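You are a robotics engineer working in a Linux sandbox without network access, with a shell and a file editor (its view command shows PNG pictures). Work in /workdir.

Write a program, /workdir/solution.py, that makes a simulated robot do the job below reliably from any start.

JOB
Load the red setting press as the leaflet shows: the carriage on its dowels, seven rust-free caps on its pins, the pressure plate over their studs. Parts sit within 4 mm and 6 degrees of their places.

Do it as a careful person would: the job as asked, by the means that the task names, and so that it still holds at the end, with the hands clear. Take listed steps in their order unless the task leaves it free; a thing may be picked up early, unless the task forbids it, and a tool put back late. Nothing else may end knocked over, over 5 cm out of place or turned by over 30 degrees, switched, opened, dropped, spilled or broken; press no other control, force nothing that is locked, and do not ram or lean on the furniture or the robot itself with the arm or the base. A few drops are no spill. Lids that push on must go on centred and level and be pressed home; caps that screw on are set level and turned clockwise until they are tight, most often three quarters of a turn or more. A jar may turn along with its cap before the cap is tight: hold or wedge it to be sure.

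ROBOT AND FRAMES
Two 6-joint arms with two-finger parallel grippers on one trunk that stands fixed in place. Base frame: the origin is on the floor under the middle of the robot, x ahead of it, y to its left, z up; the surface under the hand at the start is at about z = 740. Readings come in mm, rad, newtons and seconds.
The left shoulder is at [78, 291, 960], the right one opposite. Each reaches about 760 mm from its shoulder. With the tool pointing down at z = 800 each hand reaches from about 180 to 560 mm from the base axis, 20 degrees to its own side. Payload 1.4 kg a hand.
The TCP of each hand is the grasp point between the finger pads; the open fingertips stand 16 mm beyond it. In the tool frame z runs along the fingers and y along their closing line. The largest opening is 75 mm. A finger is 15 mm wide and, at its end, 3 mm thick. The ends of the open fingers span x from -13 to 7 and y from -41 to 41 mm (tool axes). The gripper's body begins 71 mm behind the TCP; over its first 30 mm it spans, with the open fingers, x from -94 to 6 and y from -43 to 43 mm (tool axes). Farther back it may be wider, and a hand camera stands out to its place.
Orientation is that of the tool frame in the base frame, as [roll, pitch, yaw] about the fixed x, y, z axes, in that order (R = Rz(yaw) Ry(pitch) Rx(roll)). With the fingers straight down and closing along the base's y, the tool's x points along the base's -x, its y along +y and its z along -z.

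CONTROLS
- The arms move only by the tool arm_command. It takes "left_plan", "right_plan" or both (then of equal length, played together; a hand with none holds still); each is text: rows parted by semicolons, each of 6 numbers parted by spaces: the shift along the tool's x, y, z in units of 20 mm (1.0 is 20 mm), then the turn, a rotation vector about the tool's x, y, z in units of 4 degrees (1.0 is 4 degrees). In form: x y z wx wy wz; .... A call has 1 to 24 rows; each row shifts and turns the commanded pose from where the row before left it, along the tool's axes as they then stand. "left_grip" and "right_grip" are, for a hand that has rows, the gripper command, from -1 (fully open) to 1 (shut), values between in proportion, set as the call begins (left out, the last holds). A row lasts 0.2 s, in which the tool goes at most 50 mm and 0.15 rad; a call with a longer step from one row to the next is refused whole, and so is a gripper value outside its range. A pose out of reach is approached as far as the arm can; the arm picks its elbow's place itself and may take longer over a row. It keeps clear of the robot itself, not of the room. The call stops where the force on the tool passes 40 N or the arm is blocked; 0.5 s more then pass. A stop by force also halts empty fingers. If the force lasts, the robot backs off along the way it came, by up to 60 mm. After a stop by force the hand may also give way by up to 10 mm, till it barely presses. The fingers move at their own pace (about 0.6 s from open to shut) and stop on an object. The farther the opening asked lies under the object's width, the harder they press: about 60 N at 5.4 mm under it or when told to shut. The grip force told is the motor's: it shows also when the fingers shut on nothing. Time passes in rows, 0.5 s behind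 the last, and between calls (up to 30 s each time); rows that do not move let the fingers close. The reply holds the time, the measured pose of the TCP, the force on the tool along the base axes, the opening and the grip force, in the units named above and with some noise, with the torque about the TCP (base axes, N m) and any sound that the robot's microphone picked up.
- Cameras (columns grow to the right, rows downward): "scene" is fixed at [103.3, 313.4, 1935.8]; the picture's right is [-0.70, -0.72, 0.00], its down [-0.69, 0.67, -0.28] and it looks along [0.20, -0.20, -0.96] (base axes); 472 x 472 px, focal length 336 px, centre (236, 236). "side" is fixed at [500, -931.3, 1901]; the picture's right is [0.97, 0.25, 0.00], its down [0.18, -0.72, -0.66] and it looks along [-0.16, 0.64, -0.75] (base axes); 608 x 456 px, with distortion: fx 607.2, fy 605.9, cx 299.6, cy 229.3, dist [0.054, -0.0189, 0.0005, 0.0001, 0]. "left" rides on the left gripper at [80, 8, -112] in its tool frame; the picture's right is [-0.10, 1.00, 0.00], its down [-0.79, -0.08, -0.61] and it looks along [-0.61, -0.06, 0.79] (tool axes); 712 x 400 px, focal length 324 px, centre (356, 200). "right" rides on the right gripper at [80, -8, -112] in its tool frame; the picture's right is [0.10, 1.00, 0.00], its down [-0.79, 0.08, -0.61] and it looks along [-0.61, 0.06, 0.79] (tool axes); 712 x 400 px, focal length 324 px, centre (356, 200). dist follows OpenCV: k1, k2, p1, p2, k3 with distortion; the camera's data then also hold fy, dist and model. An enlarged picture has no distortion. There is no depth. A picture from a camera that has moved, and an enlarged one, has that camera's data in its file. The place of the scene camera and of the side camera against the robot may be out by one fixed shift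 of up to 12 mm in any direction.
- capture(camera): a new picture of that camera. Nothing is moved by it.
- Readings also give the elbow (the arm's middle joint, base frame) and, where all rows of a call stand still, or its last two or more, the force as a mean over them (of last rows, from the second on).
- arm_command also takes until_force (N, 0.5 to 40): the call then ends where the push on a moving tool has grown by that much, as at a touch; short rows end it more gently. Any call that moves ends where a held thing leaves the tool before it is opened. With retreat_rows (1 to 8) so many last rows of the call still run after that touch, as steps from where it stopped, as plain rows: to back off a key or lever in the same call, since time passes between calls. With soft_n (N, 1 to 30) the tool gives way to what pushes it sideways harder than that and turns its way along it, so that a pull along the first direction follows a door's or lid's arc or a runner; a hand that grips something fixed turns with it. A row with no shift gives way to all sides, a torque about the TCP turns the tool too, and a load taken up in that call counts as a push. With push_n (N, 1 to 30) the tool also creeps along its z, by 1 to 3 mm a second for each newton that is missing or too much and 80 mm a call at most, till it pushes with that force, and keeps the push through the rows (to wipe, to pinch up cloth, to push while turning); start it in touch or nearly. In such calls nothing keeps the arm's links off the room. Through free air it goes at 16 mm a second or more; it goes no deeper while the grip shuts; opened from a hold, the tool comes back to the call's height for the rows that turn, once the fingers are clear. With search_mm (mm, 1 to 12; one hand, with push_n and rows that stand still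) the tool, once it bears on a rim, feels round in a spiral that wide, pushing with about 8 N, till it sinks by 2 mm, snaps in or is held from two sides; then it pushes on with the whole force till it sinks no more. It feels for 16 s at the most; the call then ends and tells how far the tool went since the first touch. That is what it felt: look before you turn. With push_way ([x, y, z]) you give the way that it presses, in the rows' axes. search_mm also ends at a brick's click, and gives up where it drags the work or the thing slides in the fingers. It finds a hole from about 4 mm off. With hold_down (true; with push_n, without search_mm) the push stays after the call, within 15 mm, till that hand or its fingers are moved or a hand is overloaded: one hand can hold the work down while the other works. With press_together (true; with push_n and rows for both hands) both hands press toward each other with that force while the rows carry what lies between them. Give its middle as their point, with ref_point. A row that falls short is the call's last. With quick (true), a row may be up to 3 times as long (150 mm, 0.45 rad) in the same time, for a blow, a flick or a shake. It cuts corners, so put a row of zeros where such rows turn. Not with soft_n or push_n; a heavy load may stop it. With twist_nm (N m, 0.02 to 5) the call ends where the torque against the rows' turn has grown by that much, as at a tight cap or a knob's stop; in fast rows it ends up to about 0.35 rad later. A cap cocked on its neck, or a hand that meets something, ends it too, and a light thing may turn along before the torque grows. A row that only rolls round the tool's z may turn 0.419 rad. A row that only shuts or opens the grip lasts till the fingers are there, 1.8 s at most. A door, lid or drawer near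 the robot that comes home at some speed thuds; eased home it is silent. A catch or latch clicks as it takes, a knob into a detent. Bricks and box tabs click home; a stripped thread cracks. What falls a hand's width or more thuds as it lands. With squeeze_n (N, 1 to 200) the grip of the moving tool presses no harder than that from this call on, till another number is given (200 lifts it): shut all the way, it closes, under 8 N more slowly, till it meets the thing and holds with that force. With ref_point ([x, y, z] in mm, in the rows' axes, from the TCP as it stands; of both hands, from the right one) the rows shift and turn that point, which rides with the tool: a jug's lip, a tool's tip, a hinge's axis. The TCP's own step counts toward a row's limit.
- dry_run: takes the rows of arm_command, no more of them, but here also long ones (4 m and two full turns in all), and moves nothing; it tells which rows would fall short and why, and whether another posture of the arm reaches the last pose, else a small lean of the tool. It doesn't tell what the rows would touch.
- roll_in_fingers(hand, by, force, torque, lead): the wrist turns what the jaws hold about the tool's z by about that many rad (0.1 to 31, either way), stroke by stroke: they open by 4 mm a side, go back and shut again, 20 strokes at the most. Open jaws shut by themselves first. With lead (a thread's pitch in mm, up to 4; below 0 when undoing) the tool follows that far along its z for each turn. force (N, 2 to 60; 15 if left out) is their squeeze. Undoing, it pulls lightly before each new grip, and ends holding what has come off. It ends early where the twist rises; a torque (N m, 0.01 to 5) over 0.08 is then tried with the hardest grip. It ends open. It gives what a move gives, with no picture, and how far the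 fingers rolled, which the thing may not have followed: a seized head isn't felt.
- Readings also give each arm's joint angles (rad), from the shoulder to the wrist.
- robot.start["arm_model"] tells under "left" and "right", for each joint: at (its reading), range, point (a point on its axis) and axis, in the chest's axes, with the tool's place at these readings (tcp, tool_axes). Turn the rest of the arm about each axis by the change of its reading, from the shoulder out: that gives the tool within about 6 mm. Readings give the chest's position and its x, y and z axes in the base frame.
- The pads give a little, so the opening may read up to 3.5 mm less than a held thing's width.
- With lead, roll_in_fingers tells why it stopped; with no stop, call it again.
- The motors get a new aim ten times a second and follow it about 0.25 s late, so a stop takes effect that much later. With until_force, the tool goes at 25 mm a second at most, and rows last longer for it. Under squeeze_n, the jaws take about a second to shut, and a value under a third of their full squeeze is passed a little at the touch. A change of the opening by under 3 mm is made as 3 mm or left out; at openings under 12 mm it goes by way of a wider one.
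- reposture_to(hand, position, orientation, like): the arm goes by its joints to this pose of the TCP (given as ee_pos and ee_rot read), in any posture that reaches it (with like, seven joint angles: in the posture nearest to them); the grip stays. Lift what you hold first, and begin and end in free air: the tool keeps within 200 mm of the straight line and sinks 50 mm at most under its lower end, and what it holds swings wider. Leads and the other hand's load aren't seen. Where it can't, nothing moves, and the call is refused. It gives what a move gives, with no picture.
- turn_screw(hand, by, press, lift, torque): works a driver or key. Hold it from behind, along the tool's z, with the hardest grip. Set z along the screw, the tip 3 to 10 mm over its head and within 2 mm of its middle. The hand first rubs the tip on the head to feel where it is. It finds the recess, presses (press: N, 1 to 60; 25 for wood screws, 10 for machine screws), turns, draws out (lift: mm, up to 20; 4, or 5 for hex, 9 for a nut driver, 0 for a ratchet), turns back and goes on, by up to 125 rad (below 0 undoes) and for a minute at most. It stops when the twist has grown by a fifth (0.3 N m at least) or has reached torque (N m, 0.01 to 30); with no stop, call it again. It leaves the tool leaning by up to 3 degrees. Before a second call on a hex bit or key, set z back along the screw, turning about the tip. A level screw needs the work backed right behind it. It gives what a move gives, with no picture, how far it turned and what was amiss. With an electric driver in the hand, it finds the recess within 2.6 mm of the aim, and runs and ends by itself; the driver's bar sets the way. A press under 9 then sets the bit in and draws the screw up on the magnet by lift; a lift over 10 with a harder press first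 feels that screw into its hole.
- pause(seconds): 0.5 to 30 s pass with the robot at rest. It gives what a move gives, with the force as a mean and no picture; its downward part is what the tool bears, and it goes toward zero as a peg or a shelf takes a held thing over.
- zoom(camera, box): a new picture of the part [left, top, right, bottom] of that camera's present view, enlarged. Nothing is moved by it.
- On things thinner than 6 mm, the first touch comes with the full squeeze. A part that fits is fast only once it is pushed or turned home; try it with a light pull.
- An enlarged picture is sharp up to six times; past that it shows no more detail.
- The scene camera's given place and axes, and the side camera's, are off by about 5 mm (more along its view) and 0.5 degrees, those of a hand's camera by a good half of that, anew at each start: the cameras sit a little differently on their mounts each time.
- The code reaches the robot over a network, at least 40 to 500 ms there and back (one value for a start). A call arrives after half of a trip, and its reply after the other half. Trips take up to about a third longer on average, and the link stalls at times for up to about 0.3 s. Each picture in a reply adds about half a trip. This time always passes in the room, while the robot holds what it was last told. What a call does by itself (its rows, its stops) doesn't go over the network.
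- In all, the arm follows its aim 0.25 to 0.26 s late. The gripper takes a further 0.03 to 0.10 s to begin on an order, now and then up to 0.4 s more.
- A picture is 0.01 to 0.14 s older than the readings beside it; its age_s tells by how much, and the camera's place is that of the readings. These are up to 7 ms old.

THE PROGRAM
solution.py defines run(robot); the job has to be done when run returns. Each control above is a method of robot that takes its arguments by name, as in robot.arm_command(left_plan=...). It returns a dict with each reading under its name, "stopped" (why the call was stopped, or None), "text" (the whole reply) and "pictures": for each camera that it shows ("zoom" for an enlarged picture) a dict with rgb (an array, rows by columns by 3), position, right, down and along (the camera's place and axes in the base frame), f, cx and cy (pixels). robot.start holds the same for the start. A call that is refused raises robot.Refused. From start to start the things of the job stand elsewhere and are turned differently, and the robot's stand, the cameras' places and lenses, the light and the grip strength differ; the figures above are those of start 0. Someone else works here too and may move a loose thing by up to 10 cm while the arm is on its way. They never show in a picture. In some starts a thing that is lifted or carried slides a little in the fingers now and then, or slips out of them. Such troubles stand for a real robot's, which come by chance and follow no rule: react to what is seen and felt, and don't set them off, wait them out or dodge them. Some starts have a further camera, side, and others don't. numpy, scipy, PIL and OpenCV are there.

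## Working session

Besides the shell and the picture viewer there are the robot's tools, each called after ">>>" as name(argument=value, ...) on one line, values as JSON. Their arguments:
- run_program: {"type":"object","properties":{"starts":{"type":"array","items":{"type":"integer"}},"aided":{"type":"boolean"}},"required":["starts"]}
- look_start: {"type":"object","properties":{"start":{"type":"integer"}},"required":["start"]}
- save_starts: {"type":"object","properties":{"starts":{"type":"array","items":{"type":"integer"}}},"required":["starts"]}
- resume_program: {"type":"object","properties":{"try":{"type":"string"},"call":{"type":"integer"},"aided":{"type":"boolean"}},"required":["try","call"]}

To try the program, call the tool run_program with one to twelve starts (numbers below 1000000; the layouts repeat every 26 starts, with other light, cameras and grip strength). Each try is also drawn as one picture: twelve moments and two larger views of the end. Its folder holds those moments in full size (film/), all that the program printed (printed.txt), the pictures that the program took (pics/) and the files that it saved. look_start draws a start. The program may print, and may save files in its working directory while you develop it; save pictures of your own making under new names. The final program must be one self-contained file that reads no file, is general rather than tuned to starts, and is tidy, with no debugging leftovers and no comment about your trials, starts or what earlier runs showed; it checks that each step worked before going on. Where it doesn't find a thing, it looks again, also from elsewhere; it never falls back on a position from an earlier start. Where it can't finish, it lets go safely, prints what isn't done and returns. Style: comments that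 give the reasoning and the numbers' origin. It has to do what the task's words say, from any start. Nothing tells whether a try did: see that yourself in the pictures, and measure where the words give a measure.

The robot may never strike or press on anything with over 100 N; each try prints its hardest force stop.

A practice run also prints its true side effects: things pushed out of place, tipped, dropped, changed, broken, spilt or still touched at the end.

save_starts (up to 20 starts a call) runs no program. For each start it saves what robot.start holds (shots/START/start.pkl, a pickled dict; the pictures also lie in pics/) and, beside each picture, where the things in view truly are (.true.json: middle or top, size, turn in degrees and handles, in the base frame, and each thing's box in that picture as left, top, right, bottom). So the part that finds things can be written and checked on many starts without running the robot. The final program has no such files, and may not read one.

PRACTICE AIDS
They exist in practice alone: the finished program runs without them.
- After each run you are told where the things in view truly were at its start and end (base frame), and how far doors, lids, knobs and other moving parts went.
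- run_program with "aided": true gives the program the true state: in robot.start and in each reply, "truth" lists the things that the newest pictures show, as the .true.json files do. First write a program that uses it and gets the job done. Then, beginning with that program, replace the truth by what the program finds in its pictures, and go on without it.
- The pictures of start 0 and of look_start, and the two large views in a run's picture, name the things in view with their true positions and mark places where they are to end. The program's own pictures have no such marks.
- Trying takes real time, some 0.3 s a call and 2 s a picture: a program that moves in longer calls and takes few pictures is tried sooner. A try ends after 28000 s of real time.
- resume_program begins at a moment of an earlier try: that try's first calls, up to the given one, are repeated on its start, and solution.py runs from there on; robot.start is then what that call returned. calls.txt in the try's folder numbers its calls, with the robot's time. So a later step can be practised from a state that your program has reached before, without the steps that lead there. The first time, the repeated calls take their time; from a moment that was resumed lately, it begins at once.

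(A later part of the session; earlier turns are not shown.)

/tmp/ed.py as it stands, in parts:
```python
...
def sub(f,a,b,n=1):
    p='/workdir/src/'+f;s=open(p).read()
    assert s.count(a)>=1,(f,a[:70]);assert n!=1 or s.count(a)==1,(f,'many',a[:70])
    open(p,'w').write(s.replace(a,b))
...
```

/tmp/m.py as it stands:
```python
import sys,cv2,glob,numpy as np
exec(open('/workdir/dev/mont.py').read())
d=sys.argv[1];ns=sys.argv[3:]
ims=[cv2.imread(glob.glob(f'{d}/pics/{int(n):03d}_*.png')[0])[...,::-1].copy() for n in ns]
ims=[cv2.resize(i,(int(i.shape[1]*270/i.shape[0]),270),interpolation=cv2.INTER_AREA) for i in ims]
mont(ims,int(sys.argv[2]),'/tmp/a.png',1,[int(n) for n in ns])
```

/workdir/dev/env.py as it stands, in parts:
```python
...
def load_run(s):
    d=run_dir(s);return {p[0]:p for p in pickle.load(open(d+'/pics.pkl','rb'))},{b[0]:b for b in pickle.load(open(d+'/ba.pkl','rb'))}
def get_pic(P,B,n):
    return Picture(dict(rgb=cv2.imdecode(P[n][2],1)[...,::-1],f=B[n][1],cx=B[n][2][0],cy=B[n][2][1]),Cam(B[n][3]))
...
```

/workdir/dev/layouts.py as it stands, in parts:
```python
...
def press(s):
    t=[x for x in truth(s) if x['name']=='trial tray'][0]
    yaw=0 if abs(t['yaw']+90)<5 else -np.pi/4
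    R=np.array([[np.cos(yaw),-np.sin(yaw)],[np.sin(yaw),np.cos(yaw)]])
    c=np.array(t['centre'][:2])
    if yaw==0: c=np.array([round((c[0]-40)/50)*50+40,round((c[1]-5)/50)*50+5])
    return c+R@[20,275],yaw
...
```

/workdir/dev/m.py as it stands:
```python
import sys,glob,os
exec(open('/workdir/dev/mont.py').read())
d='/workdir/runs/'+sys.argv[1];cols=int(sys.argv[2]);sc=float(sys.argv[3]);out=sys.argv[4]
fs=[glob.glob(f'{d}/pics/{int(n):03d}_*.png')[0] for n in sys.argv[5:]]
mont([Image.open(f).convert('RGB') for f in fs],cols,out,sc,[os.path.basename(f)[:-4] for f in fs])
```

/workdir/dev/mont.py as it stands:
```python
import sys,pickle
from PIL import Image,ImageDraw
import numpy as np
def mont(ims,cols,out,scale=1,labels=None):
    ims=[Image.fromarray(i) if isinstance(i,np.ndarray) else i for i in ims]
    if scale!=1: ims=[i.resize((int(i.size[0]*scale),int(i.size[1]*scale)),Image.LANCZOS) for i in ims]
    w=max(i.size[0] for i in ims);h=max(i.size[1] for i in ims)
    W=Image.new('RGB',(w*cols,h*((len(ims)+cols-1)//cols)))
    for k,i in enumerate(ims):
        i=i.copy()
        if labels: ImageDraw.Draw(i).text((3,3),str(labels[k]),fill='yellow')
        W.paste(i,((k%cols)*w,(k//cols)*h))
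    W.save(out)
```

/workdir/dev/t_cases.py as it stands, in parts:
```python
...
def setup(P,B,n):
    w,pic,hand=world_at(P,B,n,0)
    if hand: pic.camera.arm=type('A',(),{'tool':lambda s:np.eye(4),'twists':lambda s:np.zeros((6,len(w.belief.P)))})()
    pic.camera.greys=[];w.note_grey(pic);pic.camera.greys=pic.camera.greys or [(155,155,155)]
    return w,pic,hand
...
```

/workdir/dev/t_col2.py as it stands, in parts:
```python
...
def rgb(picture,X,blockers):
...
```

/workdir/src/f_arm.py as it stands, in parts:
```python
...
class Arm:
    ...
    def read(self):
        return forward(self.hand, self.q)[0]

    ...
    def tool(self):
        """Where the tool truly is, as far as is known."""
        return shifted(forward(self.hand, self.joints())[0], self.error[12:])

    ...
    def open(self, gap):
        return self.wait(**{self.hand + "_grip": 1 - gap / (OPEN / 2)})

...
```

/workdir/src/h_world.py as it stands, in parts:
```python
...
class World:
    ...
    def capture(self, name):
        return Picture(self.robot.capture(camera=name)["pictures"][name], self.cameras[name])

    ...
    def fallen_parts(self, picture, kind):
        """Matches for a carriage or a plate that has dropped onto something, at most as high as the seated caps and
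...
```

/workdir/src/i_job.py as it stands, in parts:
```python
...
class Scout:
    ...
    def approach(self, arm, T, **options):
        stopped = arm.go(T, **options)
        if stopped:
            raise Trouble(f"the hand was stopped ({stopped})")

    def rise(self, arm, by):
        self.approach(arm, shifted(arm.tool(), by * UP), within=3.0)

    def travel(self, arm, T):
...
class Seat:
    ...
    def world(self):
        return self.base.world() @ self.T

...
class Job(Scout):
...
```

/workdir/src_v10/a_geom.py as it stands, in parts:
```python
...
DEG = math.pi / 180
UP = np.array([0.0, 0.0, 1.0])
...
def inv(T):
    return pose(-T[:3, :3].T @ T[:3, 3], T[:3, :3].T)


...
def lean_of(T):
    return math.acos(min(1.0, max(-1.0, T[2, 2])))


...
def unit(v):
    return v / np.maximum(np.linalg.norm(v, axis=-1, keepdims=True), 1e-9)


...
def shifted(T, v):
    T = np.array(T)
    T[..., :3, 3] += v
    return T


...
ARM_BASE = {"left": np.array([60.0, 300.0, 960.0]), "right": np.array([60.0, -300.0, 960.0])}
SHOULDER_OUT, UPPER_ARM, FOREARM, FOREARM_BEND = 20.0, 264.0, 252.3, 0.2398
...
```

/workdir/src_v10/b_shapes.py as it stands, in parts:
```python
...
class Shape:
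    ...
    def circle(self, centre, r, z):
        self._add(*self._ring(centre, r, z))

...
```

View /tmp/a.png

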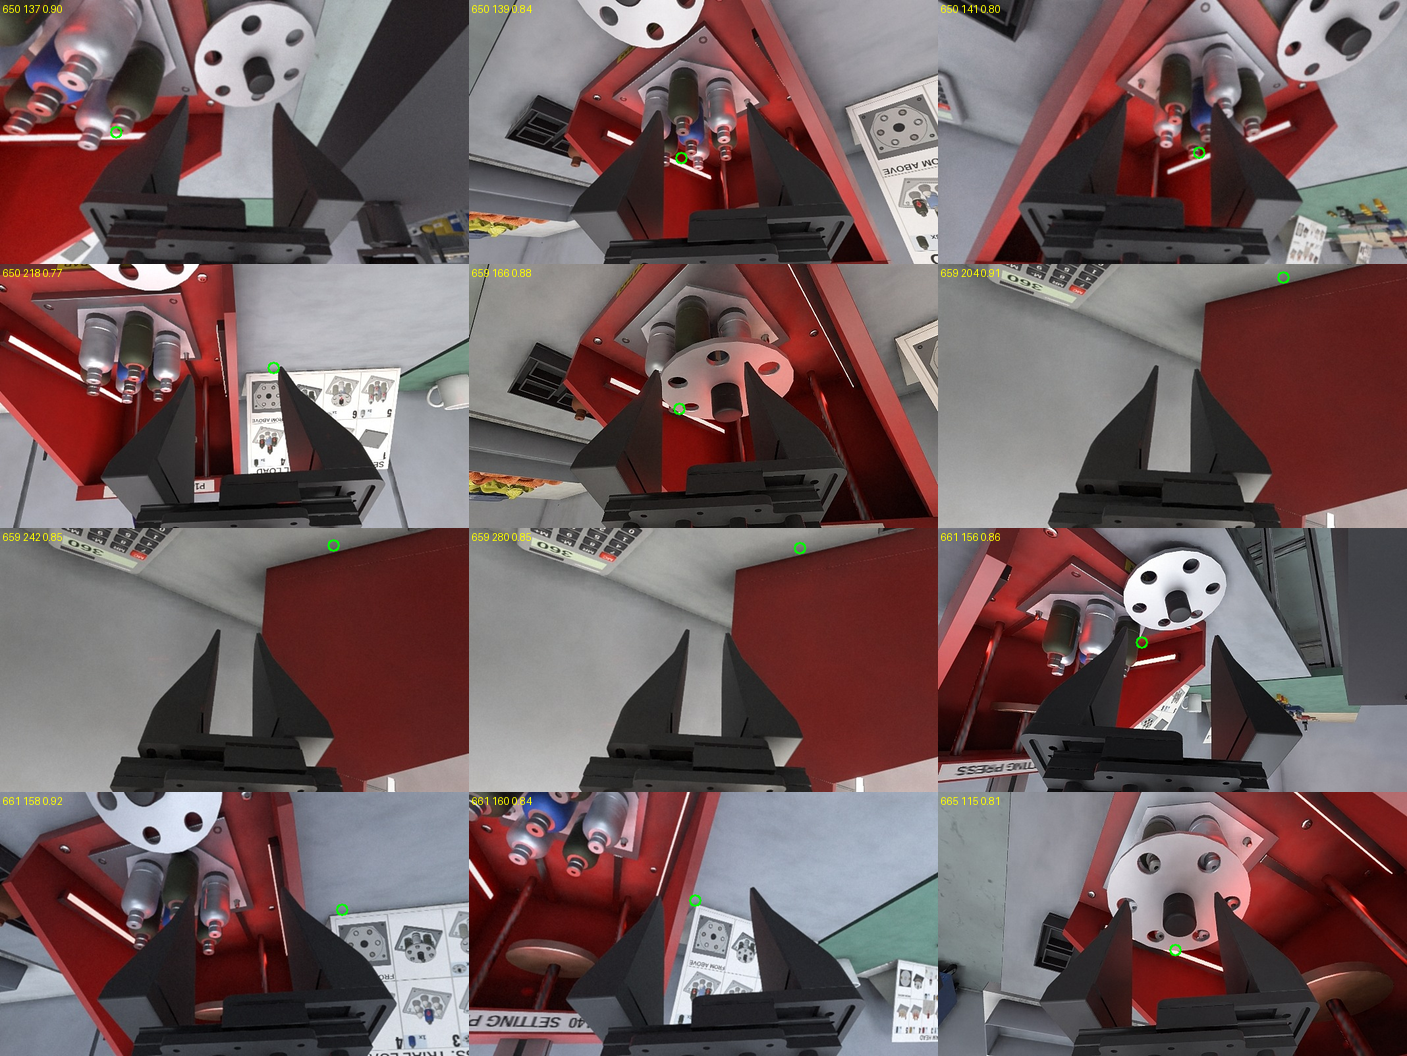

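```bash
cd /workdir; cat src/f_arm.py; sed -n 77,125p src/c_things.py; sed -n 132,216p src/g_plan.py
```

```text
# ======================================================================================
# An arm.  Its readings are out by a few degrees in each joint; the belief holds that error as a
# lasting part and a small part (play, sag) that is forgotten as the arm moves.
# ======================================================================================
JOINT_ERROR = np.array([1.3, 1.3, 1.3, 3.0, 3.0, 3.5]) * DEG
PLAY = np.r_[np.array([0.15, 0.2, 0.2, 0.3, 0.3, 0.3]) * DEG, 0.6, 0.6, 0.6]
OPEN = 75.0
TOUCH, PRESSING = 15.0, 22.0        # N; the joints' friction explains neither such a rise, nor such a force at rest


class Trouble(Exception):
    """A step did not go as planned; the job looks again and tries anew."""


class Arm:
    def __init__(self, robot, hand, belief):
        self.robot, self.hand, self.belief = robot, hand, belief
        self.error, self.q = np.zeros(15), None
        self.load = self.holds = None        # what it carries, and by which part
        belief.add(self, np.r_[JOINT_ERROR, PLAY])
        self.note(robot.start)
        self.aim = self.read()        # the commanded pose, which the rows move on
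        self.mount = inv(self.read()) @ camera_pose(robot.start["pictures"][hand])
        self.camera = Camera(belief, self.mount, sigma(3, 3, 0.3, 0.3), self)
        self.fingers = Frame(belief, np.eye(4), sigma(0.2, 0.2, 0.1, 0.1), self)

    def note(self, reply):
        self.gap, self.force = reply[self.hand + "_finger_gap"], np.array(reply[self.hand + "_force"])
        self.reads(pose(reply[self.hand + "_ee_pos"],
                        Rotation.from_euler("xyz", reply[self.hand + "_ee_rot"]).as_matrix()))

    def reads(self, T):
        q = inverse(self.hand, T)
        if self.q is not None:
            self.loosen(math.exp(-np.linalg.norm(q - self.q) / 0.7))
        self.q = q

    def loosen(self, keep):
        self.belief.forget(self.index[6:], PLAY, keep)
        self.error[6:] *= keep

    def doubt(self):
        self.belief.P[self.index, self.index] += np.r_[JOINT_ERROR / 3, PLAY] ** 2

    def shift(self, d):
        self.error = self.error + d

    def read(self):
        return forward(self.hand, self.q)[0]

    def joints(self):
        return self.q + self.error[:6] + self.error[6:12]

    def tool(self):
        """Where the tool truly is, as far as is known."""
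        return shifted(forward(self.hand, self.joints())[0], self.error[12:])

    def links(self):
        """The arm as a shape in the base frame: bars 100 mm thick from the board to the gripper's housing."""
        T, points, _ = forward(self.hand, self.joints())
        chain = [points[0] - 50 * UP, *points[1:5], apply(T, (-TCP_ASIDE, 0, -125))]
        shape, ball = Shape(1), ring_points((0, 0), [(25, -43), (50, 0), (25, 43)], 6)
        for a, b in zip(chain, chain[1:]):
            shape.block(np.vstack([a + ball, b + ball]))
        return shape

    def twists(self):
        _, points, axes = forward(self.hand, self.joints())
        J = np.zeros((6, len(self.belief.P)))
        J[:, self.index] = np.hstack([np.hstack([np.cross(points, axes), axes]).T] * 2 + [np.eye(6, 3)])
        return J

    def readings_for(self, T):
        """The joint readings at which the tool truly is at T."""
        return inverse(self.hand, shifted(T, -self.error[12:])) - self.error[:6] - self.error[6:12]

    def command(self, rows, **options):
        """Plays rows (shift and turn along the tool's axes); returns why it was stopped, if it was."""
        plan = "; ".join(" ".join(f"{v:.4f}" for v in np.r_[row[:3] / 20, row[3:] / (4 * DEG)]) for row in rows)
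        try:
            reply = self.robot.arm_command(**{self.hand + "_plan": plan}, **options)
        except self.robot.Refused as refusal:
            raise Trouble(f"a move was refused ({refusal})") from refusal
        self.note(reply)
        stopped = reply["stopped"] or ("out of reach" if "out of reach" in reply["text"] else None)
        for row in rows:
            self.aim = self.aim @ pose(row[:3], turn(row[3:]))
        if stopped or "push_n" in options:
            self.aim = self.read()
        return stopped

    def follow(self, path, pace=30.0, **options):
        """Goes through the true poses of path at pace mm a row; returns why it was stopped, if it was."""
        start, goals = self.read(), list(forward(self.hand, self.readings_for(path))[0])
        while goals:
            # Rows reckoned from the reading keep the command's lead, which makes up for sag.  A lead of over 20 mm
            # (40 if it is upward, as under a load) means that a joint is held, though, and would throw the hand off
            # its path once that is free; it is dropped.
            lead = offset(self.read(), self.aim)
            sag = np.linalg.norm(lead * (1, 1, 1, 250, 250, 250)) < 20 + np.clip(lead[2], 0, 20)
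            at, rows = self.read() if sag else self.aim, []
            while goals and len(rows) < 22:
                d = offset(at, goals[0])
                n = math.ceil(max(np.linalg.norm(d[:3]) / pace, np.linalg.norm(d[3:]) / 0.13, 0.5))
                rows.append((d.reshape(2, 3) @ at[:3, :3]).ravel() / n)
                at = nudge(at, d / n)
                if n == 1:
                    goals.pop(0)
            stopped = self.command(rows + [np.zeros(6)] * (0 if goals else 2), **options)
            if stopped:
                return stopped
        # Stops leave the commanded pose uncertain.  After a long move that ends clear of the joints' stops, nothing
        # is held, so the lead is reckoned afresh.
        if (np.linalg.norm((self.read() - start)[:3, 3]) > 40 and np.linalg.norm(self.force) < TOUCH
                and slack(self, self.tool()) > 0.05):
            self.aim = self.read()
        return None

    def go(self, T, within=1.0, pace=15.0, **options):
        """Goes straight to T, to within so many mm sideways and about twice that in height.  Each move
        comes to rest some 0.6 mm off by chance, so small misses are only half made up for."""
        for _ in range(10):
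            d = offset(self.tool(), T)
            miss = max(np.linalg.norm(d[:2]), abs(d[2]) / 1.8, np.linalg.norm(d[3:]) / (0.7 * DEG))
            if miss < within:
                return None
            stopped = self.follow([nudge(self.tool(), d * (1.0 if miss > 2.0 else 0.6))], pace, **options)
            if stopped or np.linalg.norm(self.force) > PRESSING:
                return stopped or "it presses on something"
        return "it does not get there" if miss > within + 2 else None

    def ease(self):
        """Takes back the command's lead, which grows while the hand bears on something."""
        row = (offset(self.aim, self.read()).reshape(2, 3) @ self.aim[:3, :3]).ravel()
        return self.command([row / 2] * 2 + [np.zeros(6)] * 2)

    def wait(self, **options):
        return self.command([np.zeros(6)] * 5, **options)

    def open(self, gap):
        return self.wait(**{self.hand + "_grip": 1 - gap / (OPEN / 2)})

    def picture(self):
        data = self.robot.capture(camera=self.hand)["pictures"][self.hand]
        self.reads(camera_pose(data) @ inv(self.mount))
        return Picture(data, self.camera)


def hand_balls(gap):
    """The gripper as balls (x, y, z, radius) in the tool frame; points where it has to get into gaps."""
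    balls = []
    for z in (16, 11, 5, -2, -11, -20, -30, -41, -52, -64):
        x0, t = (np.interp(-z, -FINGER[:, 0], FINGER[:, i]) for i in (1, 2))
        xs = np.linspace(x0, 6, 2 + int((6 - x0) / (7 if z > -25 else 16)))
        balls += [(x, k * (gap / 2 + y), z, 0) for x in xs for y in (0, t) for k in (-1, 1)]
    balls += [(x, y, -77, 14) for x in np.linspace(-82, -6, 5) for y in (-31, -10, 10, 31)]            # body
    balls += [(x, y, z, 1) for x in np.linspace(-94, 6, 6) for y in (-43, 43) for z in (-64, -90)]
    balls += [(-44, 0, z, 32) for z in (-105, -125, -145)]                                             # housing
    balls += [(86 + 0.79 * a - 0.61 * b, y, -120 + 0.61 * a + 0.79 * b, 8)                             # camera
              for a, y, b in box_points((-17, 17), (-17, 17), (-7, 7))]
    return np.array(balls + [(87, 0, -118, 25), (50, 0, -118, 14), (20, 0, -118, 14)])                 # its bracket


def link_balls(points, axes):
    """Forearm, wrist and their motors as balls, about 5 mm fatter than they are, for an array of postures."""
    _, _, elbow, wrist, knuckle, _ = np.moveaxis(points, 1, 0)
    centres = [elbow + s * (wrist - elbow) for s in np.linspace(0, 1, 7)]
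    centres += [(wrist + knuckle) / 2] + [knuckle + s * axes[:, 4] for s in (0, 22, 44)]
    return np.dstack([np.stack(centres, 1), np.tile([55] + [48] * 6 + [46, 39, 39, 39], (len(points), 1))])


def thing_balls(shape):
    points = np.vstack([solid.points for solid in shape.solids] + [shape.points[::4]])
    return np.c_[points, np.zeros(len(points))]
def tray_shape():
    s = Shape(4.0)
    x, y = TRAY_HALF
    for z in (0, 30):
        s.line((-x, -y, z), (x, -y, z), (x, y, z), (-x, y, z), (-x, -y, z))
    s.block(box_points((-x, x), (-y, y), (0, 30)))
    return s


def bench_shape():
    """What stands round the press, in the press's frame; it is only kept clear of."""
    s = Shape(4.0)
    s.block(box_points((-228, 468), (-548, 652), (-40, 0)))               # table top
    s.block(box_points((468, 600), (-1000, 1000), (-40, 900)))            # wall
    s.block([(x, y, z) for y in (190, 625) for x, z in ((200, 0), (330, 320), (468, 320), (468, 0))])   # leaflet
    s.block(box_points((265, 445), (-385, -255), (0, 25)))                # calculator
    s.block(box_points((355, 445), (-525, -435), (0, 260)))               # radio
    s.block(box_points((-228, 468), (-1000, -585), (-40, 80)))            # the next bench with its crate
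    return s


def trunk_shape():
    """The board that carries the arms and the mast behind it, in the base frame."""
    s = Shape(4.0)
    s.block(box_points((-100, 162), (-438, 438), (795, 860)))
    s.block(box_points((-80, 10), (-40, 40), (860, 2000)))
    return s


# A finger's cross sections in the tool frame: z, least x, thickness.  Its straight edge is at x = 6.
FINGER = np.array([(16, -7.5, 3), (-11, -32, 7.6), (-45, -70, 22), (-64, -94, 28)])


@functools.cache
def gripper_shape(gap):
    s = Shape(2.5)
    for k in (-1, 1):
        y = lambda t: k * (gap / 2 + t)
        s.line((-53.7, y(2.6), -36), (-7.5, y(0.1), 15.6), (5.9, y(0), 15.6), (5.9, y(2.9), 15.6),
               (5.9, y(7.65), -11), (5.9, y(21.9), -45))
        for pair in zip(FINGER, FINGER[1:]):
            s.block([p for z, x, t in pair for p in box_points((x, 6), (y(0), y(t)), (z,))])
    s.block(box_points((-94, 6), (-80, 80), (-100, -64)))
    return s


SHAPES = {"press": press_shape(), "carriage": carriage_shape(), "plate": plate_shape(), "cap": cap_shape(),
          "tray": tray_shape(), "bench": bench_shape(), "trunk": trunk_shape()}
def crowding(room):
    """A cost for having only so many mm of room: 1 at 8 mm, 8 at 2 mm, too much under TIGHT."""
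    return np.where(room < TIGHT, np.inf, np.exp((8 - np.maximum(room, 0)) / 2.9))


def pose_costs(arm, room, poses, balls, lift, leeway=0.0):
    """What each tool pose costs, from which the hand is to go straight up by lift, or which it comes down to."""
    ease = np.minimum(slack(arm, poses), slack(arm, shifted(poses, lift * UP))) + 0.03 * leeway
    least = np.where(ease > 0.01, AMPLE, 0.0)
    for rise in np.linspace(0, lift, 3):
        i = np.flatnonzero(least >= TIGHT)
        if len(i):
            least[i] = np.minimum(least[i], clearance(arm, room, shifted(poses[i], rise * UP), balls) + leeway)
    tilt = np.arctan2(-poses[:, 2, 0], -poses[:, 2, 2])        # a moderate forward tilt shows the camera the most
    return crowding(least) + 3 * np.exp(-np.maximum(ease, 0) / 0.15) + ((tilt - 20 * DEG) / (35 * DEG)) ** 2


def end_hold(floor, R):
    """A hold on an upright round part, with the fingertips down to the height floor."""
    lowest = min((R @ (np.array([x, 0, FINGER[0, 0]]) - PINCH))[2] for x in (6, FINGER[0, 1]))
    return pose((floor - lowest) * UP - R @ PINCH, R)


def side_hold(height, depth, R):
    """A hold across a cap's side, with the fingertips' leading corner at that height and depth beyond its axis."""
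    inward = unit(R[:, 2] * (1, 1, 0))
    corner = max((R @ (x, 0, FINGER[0, 0]) for x in (6, FINGER[0, 1])), key=lambda p: p @ inward)
    return pose(height * UP + depth * inward - corner, R)


class Holds:
    """All the holds of one sort on a round part: tool poses in the thing's frame, as an array by variant, tilt and
    heading.  A variant is a cost (for being less firm) and a function that makes the pose from the tool's axes."""

    def __init__(self, kind, width, opening, variants, tilts=range(-45, 91, 5)):
        self.kind, self.width, self.opening = kind, width, opening
        self.size = (len(variants), len(tilts), len(HEADINGS))
        self.poses = np.array([make(tool_axes(h, t * DEG)) for _, make in variants for t in tilts for h in HEADINGS])
        self.cost = np.array([cost for cost, _ in variants])[:, None, None]
        self.balls = hand_balls(opening)

    def gripped(self, gap):
        """The pads give by up to 3.5 mm, and the stud has a groove."""
        return -5.5 < gap - self.width < 2.5

    def at(self, arm, room, T, lift=LIFT):
        """What each hold costs on a thing at the pose T, which the open fingers have to pass on their way down."""
        poses, own = T @ self.poses, Room([(SHAPES[self.kind], T)])
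        cost = pose_costs(arm, room, poses, self.balls, lift)
        # The robot's board should not come between the hand's camera and the thing.
        cost += 3 * SHAPES["trunk"].solids[0].hides(apply(T, 30 * UP), (poses @ arm.camera.T)[:, :3, 3], 10.0)
        i = np.flatnonzero(np.isfinite(cost))
        for rise in (0, 10, 20) if len(i) and (self.kind == "carriage" or lean_of(T) > 12 * DEG) else ():
            cost[i] += crowding(own.clearance(placed(shifted(poses[i], rise * UP), self.balls)) + 2) / 6
        return cost.reshape(self.size)

    def any_turn(self, cost):
        """The costs at a place where the thing may be set down in any of its equal turns."""
        n = SYMMETRY[self.kind]
        return np.min([np.roll(cost, k * 36 // n, -1) for k in range(n)], 0)


def end_holds(kind, width, opening, *floors):
    return Holds(kind, width, opening, [(1.5 * n, functools.partial(end_hold, z)) for n, z in enumerate(floors)])


def side_holds(cost, height, depth):
    radius = STUD_RADIUS if height > CAP_SHOULDER else CAP_RADIUS
    width = 2 * math.sqrt(radius ** 2 - min(depth, 0) ** 2)
    return Holds("cap", width, width + (7 if depth < 0 else 10), [(cost, functools.partial(side_hold, height, depth))],
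                 [*range(-162, -17, 6), *range(18, 163, 6)])


# A cap is held by its stud, the carriage by its centre pin, the plate by its knob.
HOLDS = {"cap": end_holds("cap", 2 * STUD_RADIUS, 24.0, CAP_SHOULDER + 1.5),
         "carriage": end_holds("carriage", 27.4, 39.0, 17.0, 25.0),
         "plate": end_holds("plate", 29.6, 44.0, 15.0, 24.0)}
# A fallen cap is also held by its side: at its middle, or near its open end if it is far off.  Where it has rolled
# against something, the fingertips take its stud, or stop short of its axis: at 7 mm, a friction of 0.4 still holds.
SIDE_HOLDS = [side_holds(*sort) for sort in ((0, CAP_MIDDLE, 10), (2, CAP_MIDDLE, 5), (4, 14, 7), (6, CAP_MIDDLE, 0),
                                             (8, 10, 2), (8, 71, 1), (12, CAP_MIDDLE, -7), (13, 20, -7), (14, 47, -6),
                                             (16, 6, -6))]
HOOK = hand_balls(0)[hand_balls(0)[:, 2] < -10]       # the shut gripper, less the tips that go into a hole
```

```bash
cd /workdir; ls runs/045_start659/ runs/045_start659/pics | head -30; ls runs/045_start659/pics | sed -n '1,400p' | tr '\n' ' ' | cut -c1-1500; sed -n 226,262p runs/045_start659/log.txt | cut -c1-10 >/dev/null; grep -n "^\[36[0-9]\]\|^\[35[5-9]\]" runs/045_start659/log.txt | cut -c1-170
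```

```text
runs/045_start659/:
ba.pkl
calls.txt
film
film.png
log.txt
pics
pics.pkl
printed.txt
solution.py
state212.pkl
state243.pkl
state280.pkl
state282.pkl
state283.pkl
state284.pkl
state285.pkl
state286.pkl
state287.pkl
state288.pkl
state290.pkl
state292.pkl
state293.pkl
state294.pkl
state295.pkl
state296.pkl
state297.pkl
state298.pkl
state299.pkl
state301.pkl
000_left.json 000_left.png 000_right.json 000_right.png 000_scene.json 000_scene.png 000_side.json 000_side.png 007_scene.json 007_scene.png 008_zoom.json 008_zoom.png 009_zoom.json 009_zoom.png 010_zoom.json 010_zoom.png 011_zoom.json 011_zoom.png 012_zoom.json 012_zoom.png 013_zoom.json 013_zoom.png 014_zoom.json 014_zoom.png 015_zoom.json 015_zoom.png 016_zoom.json 016_zoom.png 017_zoom.json 017_zoom.png 018_zoom.json 018_zoom.png 019_zoom.json 019_zoom.png 020_zoom.json 020_zoom.png 021_zoom.json 021_zoom.png 023_zoom.json 023_zoom.png 024_zoom.json 024_zoom.png 025_zoom.json 025_zoom.png 026_zoom.json 026_zoom.png 027_zoom.json 027_zoom.png 031_left.json 031_left.png 035_left.json 035_left.png 038_left.json 038_left.png 042_left.json 042_left.png 045_left.json 045_left.png 048_left.json 048_left.png 053_left.json 053_left.png 057_left.json 057_left.png 060_left.json 060_left.png 066_left.json 066_left.png 074_left.json 074_left.png 078_left.json 078_left.png 088_right.json 088_right.png 092_right.json 092_right.png 094_right.json 094_right.png 098_right.json 098_right.png 103_right.json 103_right.png 107_right.json 107_right.png 111_right.json 111_right.png 114_right.json 114_right.png 116_right.json 116_right.png 122_right.json 122_right.png 126_right.json 126_right.png 130_right.json 130_right.png 133_right.json 133_right.png 137_right.json 137_right.png 140_right.json 140_right.png 146_right.json 146_right.png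 149_right.json 149_right.png 151_right.json 151_right.png 
347:[355]     LEAD [-18.2  -3.3  -4.9] [-0.5  5.2 -0. ] [  6.   65.7  24.9  74.6 -13.3  24. ]
348:[355]     right rows 3 {} F [-18.4  -1.6  -8.3] gap 34.7 
349:[356]     LEAD [-18.2  -3.3  -4.8] [-0.5  5.2 -0. ] [  6.   65.7  25.   74.5 -13.3  24. ]
350:[356]     right rows 3 {} F [-19.2  -2.8  -7.6] gap 34.7 
351:[357]     LEAD [-18.2  -3.3  -4.7] [-0.5  5.2 -0. ] [  6.   65.6  25.1  74.5 -13.3  24. ]
352:[357]     right rows 3 {} F [-19.2  -2.4  -8.1] gap 34.7 
353:[358]     LEAD [-18.2  -3.3  -4.6] [-0.5  5.2 -0. ] [  6.   65.6  25.1  74.4 -13.3  24. ]
354:[358]     right rows 3 {} F [-17.9  -2.7  -9. ] gap 34.7 
355:[359]     LEAD [-18.2  -3.4  -4.5] [-0.5  5.2 -0. ] [  6.   65.6  25.2  74.4 -13.3  24. ]
356:[359]     right rows 3 {} F [-19.   -2.8  -8.9] gap 34.7 
357:[360]     LEAD [-18.2  -3.4  -4.4] [-0.5  5.2 -0. ] [  6.   65.6  25.3  74.3 -13.3  24. ]
358:[360]     right rows 3 {} F [-18.1  -3.1  -8.4] gap 34.7 
359:[361]     LEAD [-18.2  -3.4  -4.4] [-0.5  5.2 -0. ] [  6.   65.6  25.3  74.3 -13.3  24. ]
360:[361]     right rows 3 {} F [-18.7  -2.8  -8.3] gap 34.7 
361:[362]     LEAD [-18.1  -3.5  -4.5] [-0.5  5.2 -0. ] [  6.1  65.5  25.4  74.3 -13.3  24. ]
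362:[362]     right rows 3 {} F [-18.6  -1.7  -8.2] gap 34.7 
363:[363]     LEAD [-18.   -3.5  -4.4] [-0.6  5.1 -0. ] [  6.   65.9  24.7  74.7 -13.2  24. ]
364:[363]     right rows 3 {} F [-18.5  -2.6  -7.7] gap 34.7 
365:[363]     go left [-8.3 -2.3  0.3] [-0.4  5.1 -0. ] F [-18.5  -2.6  -7.7]
366:[363] TROUBLE the hand was stopped (it does not get there)
367:[366]   pic111 right olive25:0.58/0.8/3 brigh23:0.83/1.0/4 | no:  
368:[368]     right rows 5 {'right_grip': -0.09997566877566433} F [-0.4  0.8  0.6] gap 41.8 
369:[369]   pic112 right brigh23:0.85/0.2/1 olive25:0.77/1.0/3 | no:  
```

```bash
cd /workdir; python dev/m.py 045_start659 2 1 /tmp/a.png 268 272 274 277 366 369; sed -n 278,284p runs/045_start659/calls.txt | cut -c1-260; grep -n "^\[27[0-9]\]" runs/045_start659/log.txt | cut -c1-200
```

```text
278 571.2 s arm_command
279 573.4 s arm_command
280 575.8 s arm_command
281 577.8 s arm_command
282 579.9 s arm_command
283 582.0 s arm_command
284 582.9 s arm_command
138:[272]   pic108 right  | no:  
139:[274]   pic109 right brigh21:0.91/0.2/0 olive25:0.81/0.6/6 | no:  
140:[277]   pic110 right brigh21:0.84/0.3/2 olive25:0.73/0.6/9 | no:  
141:[279]     right rows 5 {'right_grip': 1.0} F [3.2 0.4 0.1] gap 35.1 Traceback (most recent call last):
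  File "/workdir/dev/m.py", line 4, in <module>
    fs=[glob.glob(f'{d}/pics/{int(n):03d}_*.png')[0] for n in sys.argv[5:]]
        ~~~~~~~~~~~~~~~~~~~~~~~~~~~~~~~~~~~~~~~~~^^^
IndexError: list index out of range
```

View /tmp/a.png

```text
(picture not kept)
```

```bash
cd /workdir; rm /tmp/a.png; ls runs/045_start659/pics | tail -4; cat > /tmp/v.py <<'EOF'
exec(open('/workdir/dev/t_cases.py').read().split("if __name__=='__main__':\n    ims")[0])
P,B=load_run('045_start659')
ims=[Image.fromarray(get_pic(P,B,n).rgb) for n in (107,108,109,110,111,112)]
mont(ims,2,'/tmp/a.png',1,[str(n) for n in (107,108,109,110,111,112)])
EOF
python /tmp/v.py; ls runs/045_start659/film; grep -n "rusty\|side effect\|Side" runs/045_start659/printed.txt | head
```

```text
940_right.json
940_right.png
944_right.json
944_right.png
00_0s.png
01_64s.png
02_116s.png
03_165s.png
04_262s.png
05_378s.png
06_620s.png
07_854s.png
08_1063s.png
09_1283s.png
10_1586s.png
11_1846s.png
```

View /tmp/a.png

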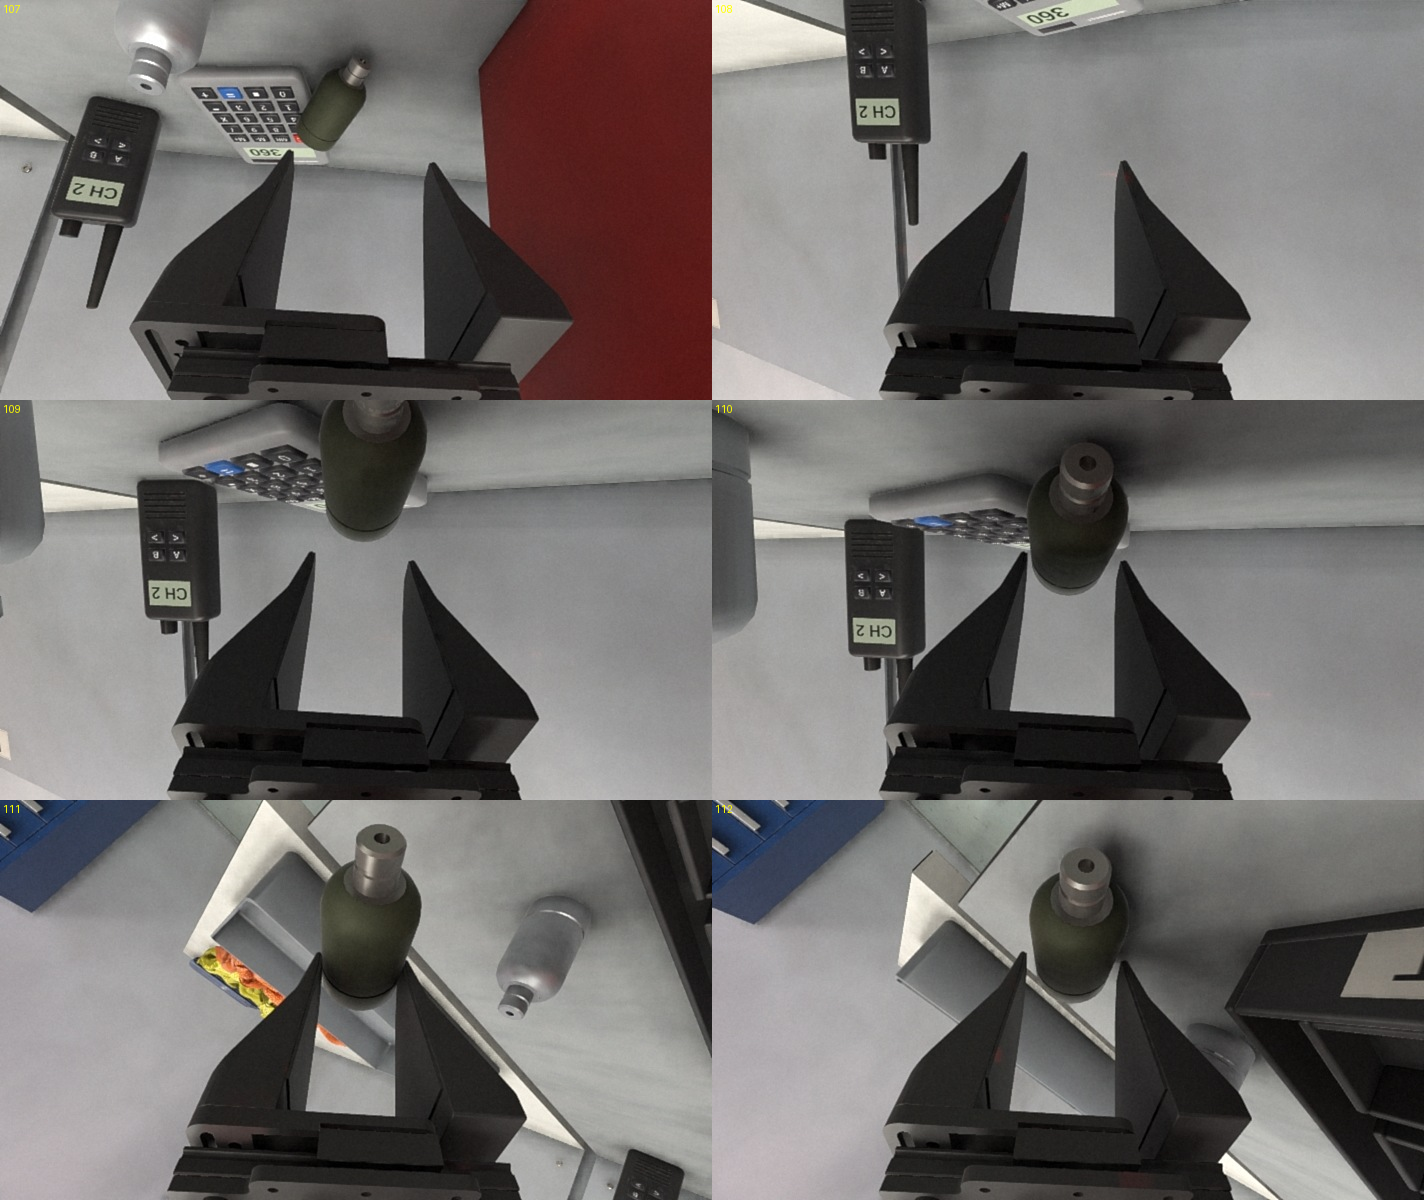

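```bash
cd /workdir; grep -n "LEAD" -B6 -A3 dev/x_debug.py | head -40; sed -n 100,151p src/a_geom.py; sed -n 1,62p src/g_plan.py; grep "LEAD" runs/045_start659/log.txt | awk 'NR%5==1' | head -20 | cut -c1-120
```

```text
26-    DBG.setdefault('ba',[]).append((DBG['n'],picture.f,picture.centre,picture.camera.world(),[(t.kind,t.colour(),bool(t.arm),t.seated,o.X,o.score) for t,o in seen.items()],[(a.hand,a.tool(),a.gap) for a in self.arms],[(t.kind,t.world()) for t in self.things]))
27-_wrap(World,'observe',lambda s,*a:(FITS.clear(),DBG.update(before=list(s.things))),_obs)
28-def rel(w,t): X=inv(w.press.world())@t.world(); return f"{X[:3,3]} yaw {yaw_of(X)/DEG:.1f} lean {lean_of(X)/DEG:.1f}"
29-_wrap(World,'add',None,lambda s,t,*a,**k:s.press and log('  found',nm(t),f'{t.score:.2f}',rel(s,t)))
30-def _cmd(self,r,rows,**o):
31-    ld=offset(self.read(),self.aim);n=np.linalg.norm(ld*(1,1,1,250,250,250));DBG.setdefault('lead',[]).append(n)
32:    if n>16: log('    LEAD',ld[:3],ld[3:]/DEG,self.q/DEG)
33-    if r or any('grip' in k for k in o) or np.abs(self.force).max()>9: log(f"    {self.hand} rows {len(rows)} {o} F {self.force} gap {self.gap}",r or '')
34-_wrap(Arm,'command',None,_cmd)
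35-def _go(self,r,T,*a,**k):
# ======================================================================================
# Arm kinematics.  Link sizes and joint ranges are those of robot.start["arm_model"].
# Joints here: azimuth, shoulder, elbow, wrist pitch, wrist swing, roll (the last two 0 when straight).
# ======================================================================================
ARM_BASE = {"left": np.array([60.0, 300.0, 960.0]), "right": np.array([60.0, -300.0, 960.0])}
SHOULDER_OUT, UPPER_ARM, FOREARM, FOREARM_BEND = 20.0, 264.0, 252.3, 0.2398
WRIST_LINK, TCP_ALONG, TCP_ASIDE = 74.0, 166.2, 44.3
JOINT_LOW = np.array([-2.58, -1.536, 0.035, -1.536, -1.536, -2.059])
JOINT_HIGH = np.array([2.58, 2.059, 3.054, 1.536, 1.536, 2.059])


def forward(hand, q):
    """Tool pose, a point on each joint's axis, and those axes; q may be an array of postures."""
    q = np.moveaxis(q, -1, 0)[..., None]
    out = np.cos(q[0]) * (1, 0, 0) + np.sin(q[0]) * (0, 1, 0)
    side = np.cos(q[0]) * (0, 1, 0) - np.sin(q[0]) * (1, 0, 0)
    way = lambda a: np.sin(a) * out + np.cos(a) * UP
    pitch = q[1] + q[2] + q[3]
    base = ARM_BASE[hand] + 0 * out
    shoulder = base + SHOULDER_OUT * out
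    elbow = shoulder + UPPER_ARM * way(q[1])
    wrist = elbow + FOREARM * way(q[1] + q[2] - FOREARM_BEND)
    knuckle = wrist + WRIST_LINK * way(pitch)
    x0 = way(pitch + math.pi / 2)
    z = np.cos(q[4]) * way(pitch) + np.sin(q[4]) * side
    y0 = np.cos(q[4]) * side - np.sin(q[4]) * way(pitch)
    x = np.cos(q[5]) * x0 + np.sin(q[5]) * y0
    y = np.cos(q[5]) * y0 - np.sin(q[5]) * x0
    T = np.tile(np.eye(4), x.shape[:-1] + (1, 1))
    T[..., :3, :] = np.stack([x, y, z, knuckle + TCP_ALONG * z + TCP_ASIDE * x], -1)
    return (T, np.stack([base, shoulder, elbow, wrist, knuckle, knuckle], -2),
            np.stack([UP + 0 * out, side, side, side, -x0, z], -2))


def inverse(hand, T):
    """Joint angles (elbow up) for tool poses; where the links are too short, the elbow comes out straight."""
    x, _, z, tcp = np.moveaxis(np.asarray(T)[..., :3, :], -1, 0)
    k = tcp - TCP_ALONG * z - TCP_ASIDE * x - ARM_BASE[hand]
    azimuth = np.arctan2(k[..., 1], k[..., 0])
    outward = lambda v: v[..., 0] * np.cos(azimuth) + v[..., 1] * np.sin(azimuth)
    sideways = lambda v: v[..., 1] * np.cos(azimuth) - v[..., 0] * np.sin(azimuth)
    swing = np.arcsin(np.clip(sideways(z), -1, 1))
    pitch = np.arctan2(outward(z), z[..., 2]) % (2 * math.pi)
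    r = outward(k) - SHOULDER_OUT - WRIST_LINK * np.sin(pitch)
    h = k[..., 2] - WRIST_LINK * np.cos(pitch)
    c = np.clip((r * r + h * h - UPPER_ARM ** 2 - FOREARM ** 2) / (2 * UPPER_ARM * FOREARM), -1, 1)
    shoulder = np.arctan2(r, h) - np.arctan2(FOREARM * np.sqrt(1 - c * c), UPPER_ARM + FOREARM * c)
    elbow = np.arccos(c) + FOREARM_BEND
    roll = np.arctan2(
        np.cos(swing) * sideways(x) - np.sin(swing) * (np.sin(pitch) * outward(x) + np.cos(pitch) * x[..., 2]),
        np.cos(pitch) * outward(x) - np.sin(pitch) * x[..., 2])
    return np.stack([azimuth, shoulder, elbow, pitch - shoulder - elbow, swing, roll], -1)


# ======================================================================================
# Planning: how much room a pose has, free ways between poses, and holds.
# ======================================================================================
AMPLE, TIGHT = 30.0, 1.0        # more clearance than the one makes no difference, less than the other will not do
LOOSE_TOP = TRAY_FLOOR + CAP_TOP
LIFT = 100.0                    # takes a thing's underside over all loose things


class Room:
    """Obstacles, given as (shape, pose)."""

    def __init__(self, obstacles):
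        self.groups = []
        for shape, T in obstacles:
            boxes = [apply(T, solid.points) for solid in shape.solids]
            self.groups.append((inv(T), shape.solids, np.min([b.min(0) for b in boxes], 0),
                                np.max([b.max(0) for b in boxes], 0)))

    def clearance(self, balls):
        """The least distance from the obstacles for each set of balls (sets x balls x 4)."""
        return self.each(balls[..., :3].reshape(-1, 3), balls[..., 3].ravel()).reshape(balls.shape[:2]).min(1)

    def each(self, P, r=0.0):
        least, r = np.full(len(P), AMPLE), r + np.zeros(len(P))
        close = lambda Q, reach, low, high: np.flatnonzero(
            (np.abs(Q - (low + high) / 2) < (high - low) / 2 + reach[:, None] + AMPLE).all(1))
        for back, solids, low, high in self.groups:
            i = close(P, r, low, high)
            local, reach = apply(back, P[i]), r[i]
            for solid in solids if len(i) else ():
                j = close(local, reach, solid.low, solid.high)
                least[i[j]] = np.minimum(least[i[j]], solid.distance(local[j]) - reach[j])
        return least


def placed(poses, balls):
    poses = np.asarray(poses)
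    P = balls[:, :3] @ poses[:, :3, :3].transpose(0, 2, 1) + poses[:, None, :3, 3]
    return np.concatenate([P, np.broadcast_to(balls[:, 3:], (*P.shape[:2], 1))], 2)


def slack(arm, T):
    """How far (rad) the joints are from their stops, and from a straight or a tightly folded elbow.  The range
    binds the readings; the stops themselves bind the true angles, which are known to 3 degrees."""
    read, true = arm.readings_for(T), inverse(arm.hand, T)
    low, high = np.minimum(read, true - 3 * DEG), np.maximum(read, true + 3 * DEG)
    return np.minimum(np.minimum(low - JOINT_LOW, JOINT_HIGH - high).min(-1),
                      np.minimum(read[..., 2] - FOREARM_BEND - 0.2, 2.65 - read[..., 2]))


def clearance(arm, room, poses, balls):
    """For each tool pose, the room that the arm has with these balls on its tool."""
    hand, (_, points, axes) = placed(poses, balls), forward(arm.hand, inverse(arm.hand, poses))
    # The robot keeps its hand 40 mm off the middle line of the upper arm.
    off, along = hand[..., :3] - points[:, 1:2], unit(points[:, 2:3] - points[:, 1:2])
    off -= np.clip((off * along).sum(2, keepdims=True), 0, UPPER_ARM) * along
    own = (np.linalg.norm(off, axis=2) - hand[..., 3]).min(1) - 45
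    return np.minimum(own, room.clearance(np.concatenate([hand, link_balls(points, axes)], 1)))


[280]     LEAD [ 7.1  0.3 20.5] [ 0.2 -2.4  0.2] [  5.2  74.8  24.1  25.3 -19.9  21.2]
[357]     LEAD [-18.2  -3.3  -4.7] [-0.5  5.2 -0. ] [  6.   65.6  25.1  74.5 -13.3  24. ]
[362]     LEAD [-18.1  -3.5  -4.5] [-0.5  5.2 -0. ] [  6.1  65.5  25.4  74.3 -13.3  24. ]
```

```bash
cd /workdir; cat > /tmp/e2.py <<'EOF'
exec(open('dev/ed.py').read())
sub('i_job.py','''        self.approach(arm, shifted(arm.tool(), by * UP), within=3.0)
''','''        T = shifted(arm.tool(), by * UP)
        try:
            self.approach(arm, T, within=3.0)
        except Trouble:
            if arm.q[2] > FOREARM_BEND + 0.3:
                raise
            # With the elbow this straight, a joint's friction reads as a large force; drawing the hand in bends it.
            self.approach(arm, shifted(T, 30 * unit((ARM_BASE[arm.hand] - T[:3, 3]) * (1, 1, 0))), within=3.0)
''')
EOF
python /tmp/e2.py
cat > dev/x_rise.py <<'EOF'

def run(robot):
    robot.start["pictures"] = {n: robot.capture(camera=n)["pictures"][n] for n in ("left", "right", "scene")}
    job = Job(robot)
    arm = job.world.arms[1]
    c = arm.command
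    def cmd(rows, **o):
        r = c(rows, **o)
        print(len(rows), np.round(arm.q / DEG, 1), np.round(arm.read()[:3, 3]), arm.force, arm.gap, r)
        return r
    arm.command = cmd
    for i in range(4):
        try:
            job.rise(arm, 870 - arm.tool()[2, 3]); print('ok'); break
        except Trouble as t:
            print('T', t)
EOF
cat dev/t_fallen.py | head -30
cat > /tmp/t1.py <<'EOF'
exec(open('/workdir/dev/t_cases.py').read().split("if __name__=='__main__':\n    ims")[0])
import time
ims=[];lab=[]
for run,kind,ns in (('045_start650','plate',(137,139,141,218)),('045_start659','plate',(166,204)),('045_start661','plate',(156,158,160)),('045_start665','plate',(115,)),('043_start629','carriage',(44,45,53))):
    P,B=load_run(run)
    for n in ns:
        w,pic,hand=setup(P,B,n)
        w.things=[t for t in w.things if t.kind!=kind]
        w.may_lie[kind,None]=[w.press.world()[:3,3]]
        t0=time.time();ms=sorted(w.fallen_parts(pic,kind),key=lambda m:-m[0])
        im=pic.rgb.copy()
        for m in ms[:1]:
            o=m[1][3]
            for u in o.u: cv2.circle(im,(int(u[0]),int(u[1])),1,(0,255,0),-1)
        X=[inv(w.press.world())@pic.camera.world()@m[1][3].X for m in ms]
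        print(run,n,round(time.time()-t0,1),[(round(m[0],2),np.round(x[:3,3]).tolist(),round(lean_of(x)/DEG)) for m,x in zip(ms,X)],flush=True)
        ims.append(Image.fromarray(im).resize((534,300)));lab.append(f'{run[-3:]} {n}')
mont(ims,3,'/tmp/a.png',1,lab)
EOF
dev/build.sh; timeout 400 python /tmp/t1.py; dev/build.sh dev/x_rise.py
```

```text
exec(open('/workdir/dev/env.py').read())
def world_at(P,B,n,drop):
    class R: start=pickle.load(open('/workdir/shots/0/start.pkl','rb'))
    w=World(R);b=B[n]
    for a,(h,T,g) in zip(w.arms,b[5]): a.q=inverse(h,T);a.gap=g
    for k,T in b[6]:
        if k=='cap' and lean_of(T)>.3: continue
        t=Thing(w.belief,k,T);t.score=.9;w.things.append(t)
        if k=='press': w.press=t
    hand=P[n][1]!='fixed'
    cam=Camera(w.belief,b[3],sigma(1,1,.1,.1))
    pic=Picture(dict(rgb=cv2.imdecode(P[n][2],1)[...,::-1],f=b[1],cx=b[2][0],cy=b[2][1]),cam)
    return w,pic,hand
if __name__=='__main__':
  for run,ns in ((194,range(37,71)),(184,list(range(67,85))),(186,range(30,70)),(202,range(30,45))):
    P,B=load_run(run)
    for n in ns:
        if n not in P: continue
        w,pic,hand=world_at(P,B,n,0);C=pic.camera.world();places=w.table(4.)
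        Q=apply(inv(C),places);places=places[pic.shows(Q,0)&(Q[:,2]<(480 if hand else np.inf))]
        places=w.floors(places);bl=w.blockers(C);places=places[unhidden(apply(inv(C),places+25*UP),bl)]
        out=[];t0=time.time()
        for nme,pl in (('T',places[places[:,2]<TABLE+1]),('R',places[places[:,2]>TABLE+1])):
            for i,(m,T) in enumerate(scan(pic,SHAPES['cap'],pl,4.,FALLEN,10)):
                o=w.try_at(pic,'cap',T,sigma(4,6,7,6),bl)
                if o and o.score>.7 and o.share>.55:
                    X=inv(w.press.world())@C@o.X;mid=apply(X,CAP_MIDDLE*UP)
                    if Room([(t.shape,t.world()) for t in w.things]).each(apply(C@o.X,[CAP_MIDDLE*UP]))[0]>5.5:
                        out.append(f"{nme}{i} {o.score:.2f}/{o.surprise:.0f} {mid.round().astype(int).tolist()} l{lean_of(X)/DEG:.0f} {cap_colour(pic,o.X,bl)[0]}")
        if out: print(run,n,P[n][1][0],f'{time.time()-t0:.0f}s',' | '.join(out),flush=True)
2067 solution.py
045_start650 137 2.9 []
045_start650 139 5.0 []
045_start650 141 4.9 []
045_start650 218 4.0 []
045_start659 166 5.6 [(0.91, [1.0, 28.0, 125.0], 0)]
045_start659 204 0.0 []
045_start661 156 3.1 [(0.97, [-127.0, 30.0, 21.0], 17)]
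045_start661 158 5.3 []
045_start661 160 3.6 []
045_start665 115 7.5 [(0.92, [-9.0, 2.0, 125.0], 0), (0.92, [-9.0, 2.0, 125.0], 0)]
043_start629 44 37.1 [(0.85, [5.0, 26.0, 46.0], 8), (0.77, [5.0, 26.0, 46.0], 8)]
043_start629 45 20.1 [(0.88, [1.0, 27.0, 60.0], 8), (0.88, [2.0, 27.0, 57.0], 8), (0.76, [2.0, 27.0, 58.0], 8), (0.75, [2.0, 27.0, 60.0], 8)]
043_start629 53 21.8 [(0.89, [2.0, 27.0, 57.0], 8), (0.88, [2.0, 27.0, 58.0], 8), (0.88, [2.0, 27.0, 58.0], 8), (0.87, [2.0, 27.0, 58.0], 8), (0.76, [3.0, 27.0, 56.0], 8)]
2083 solution.py
```

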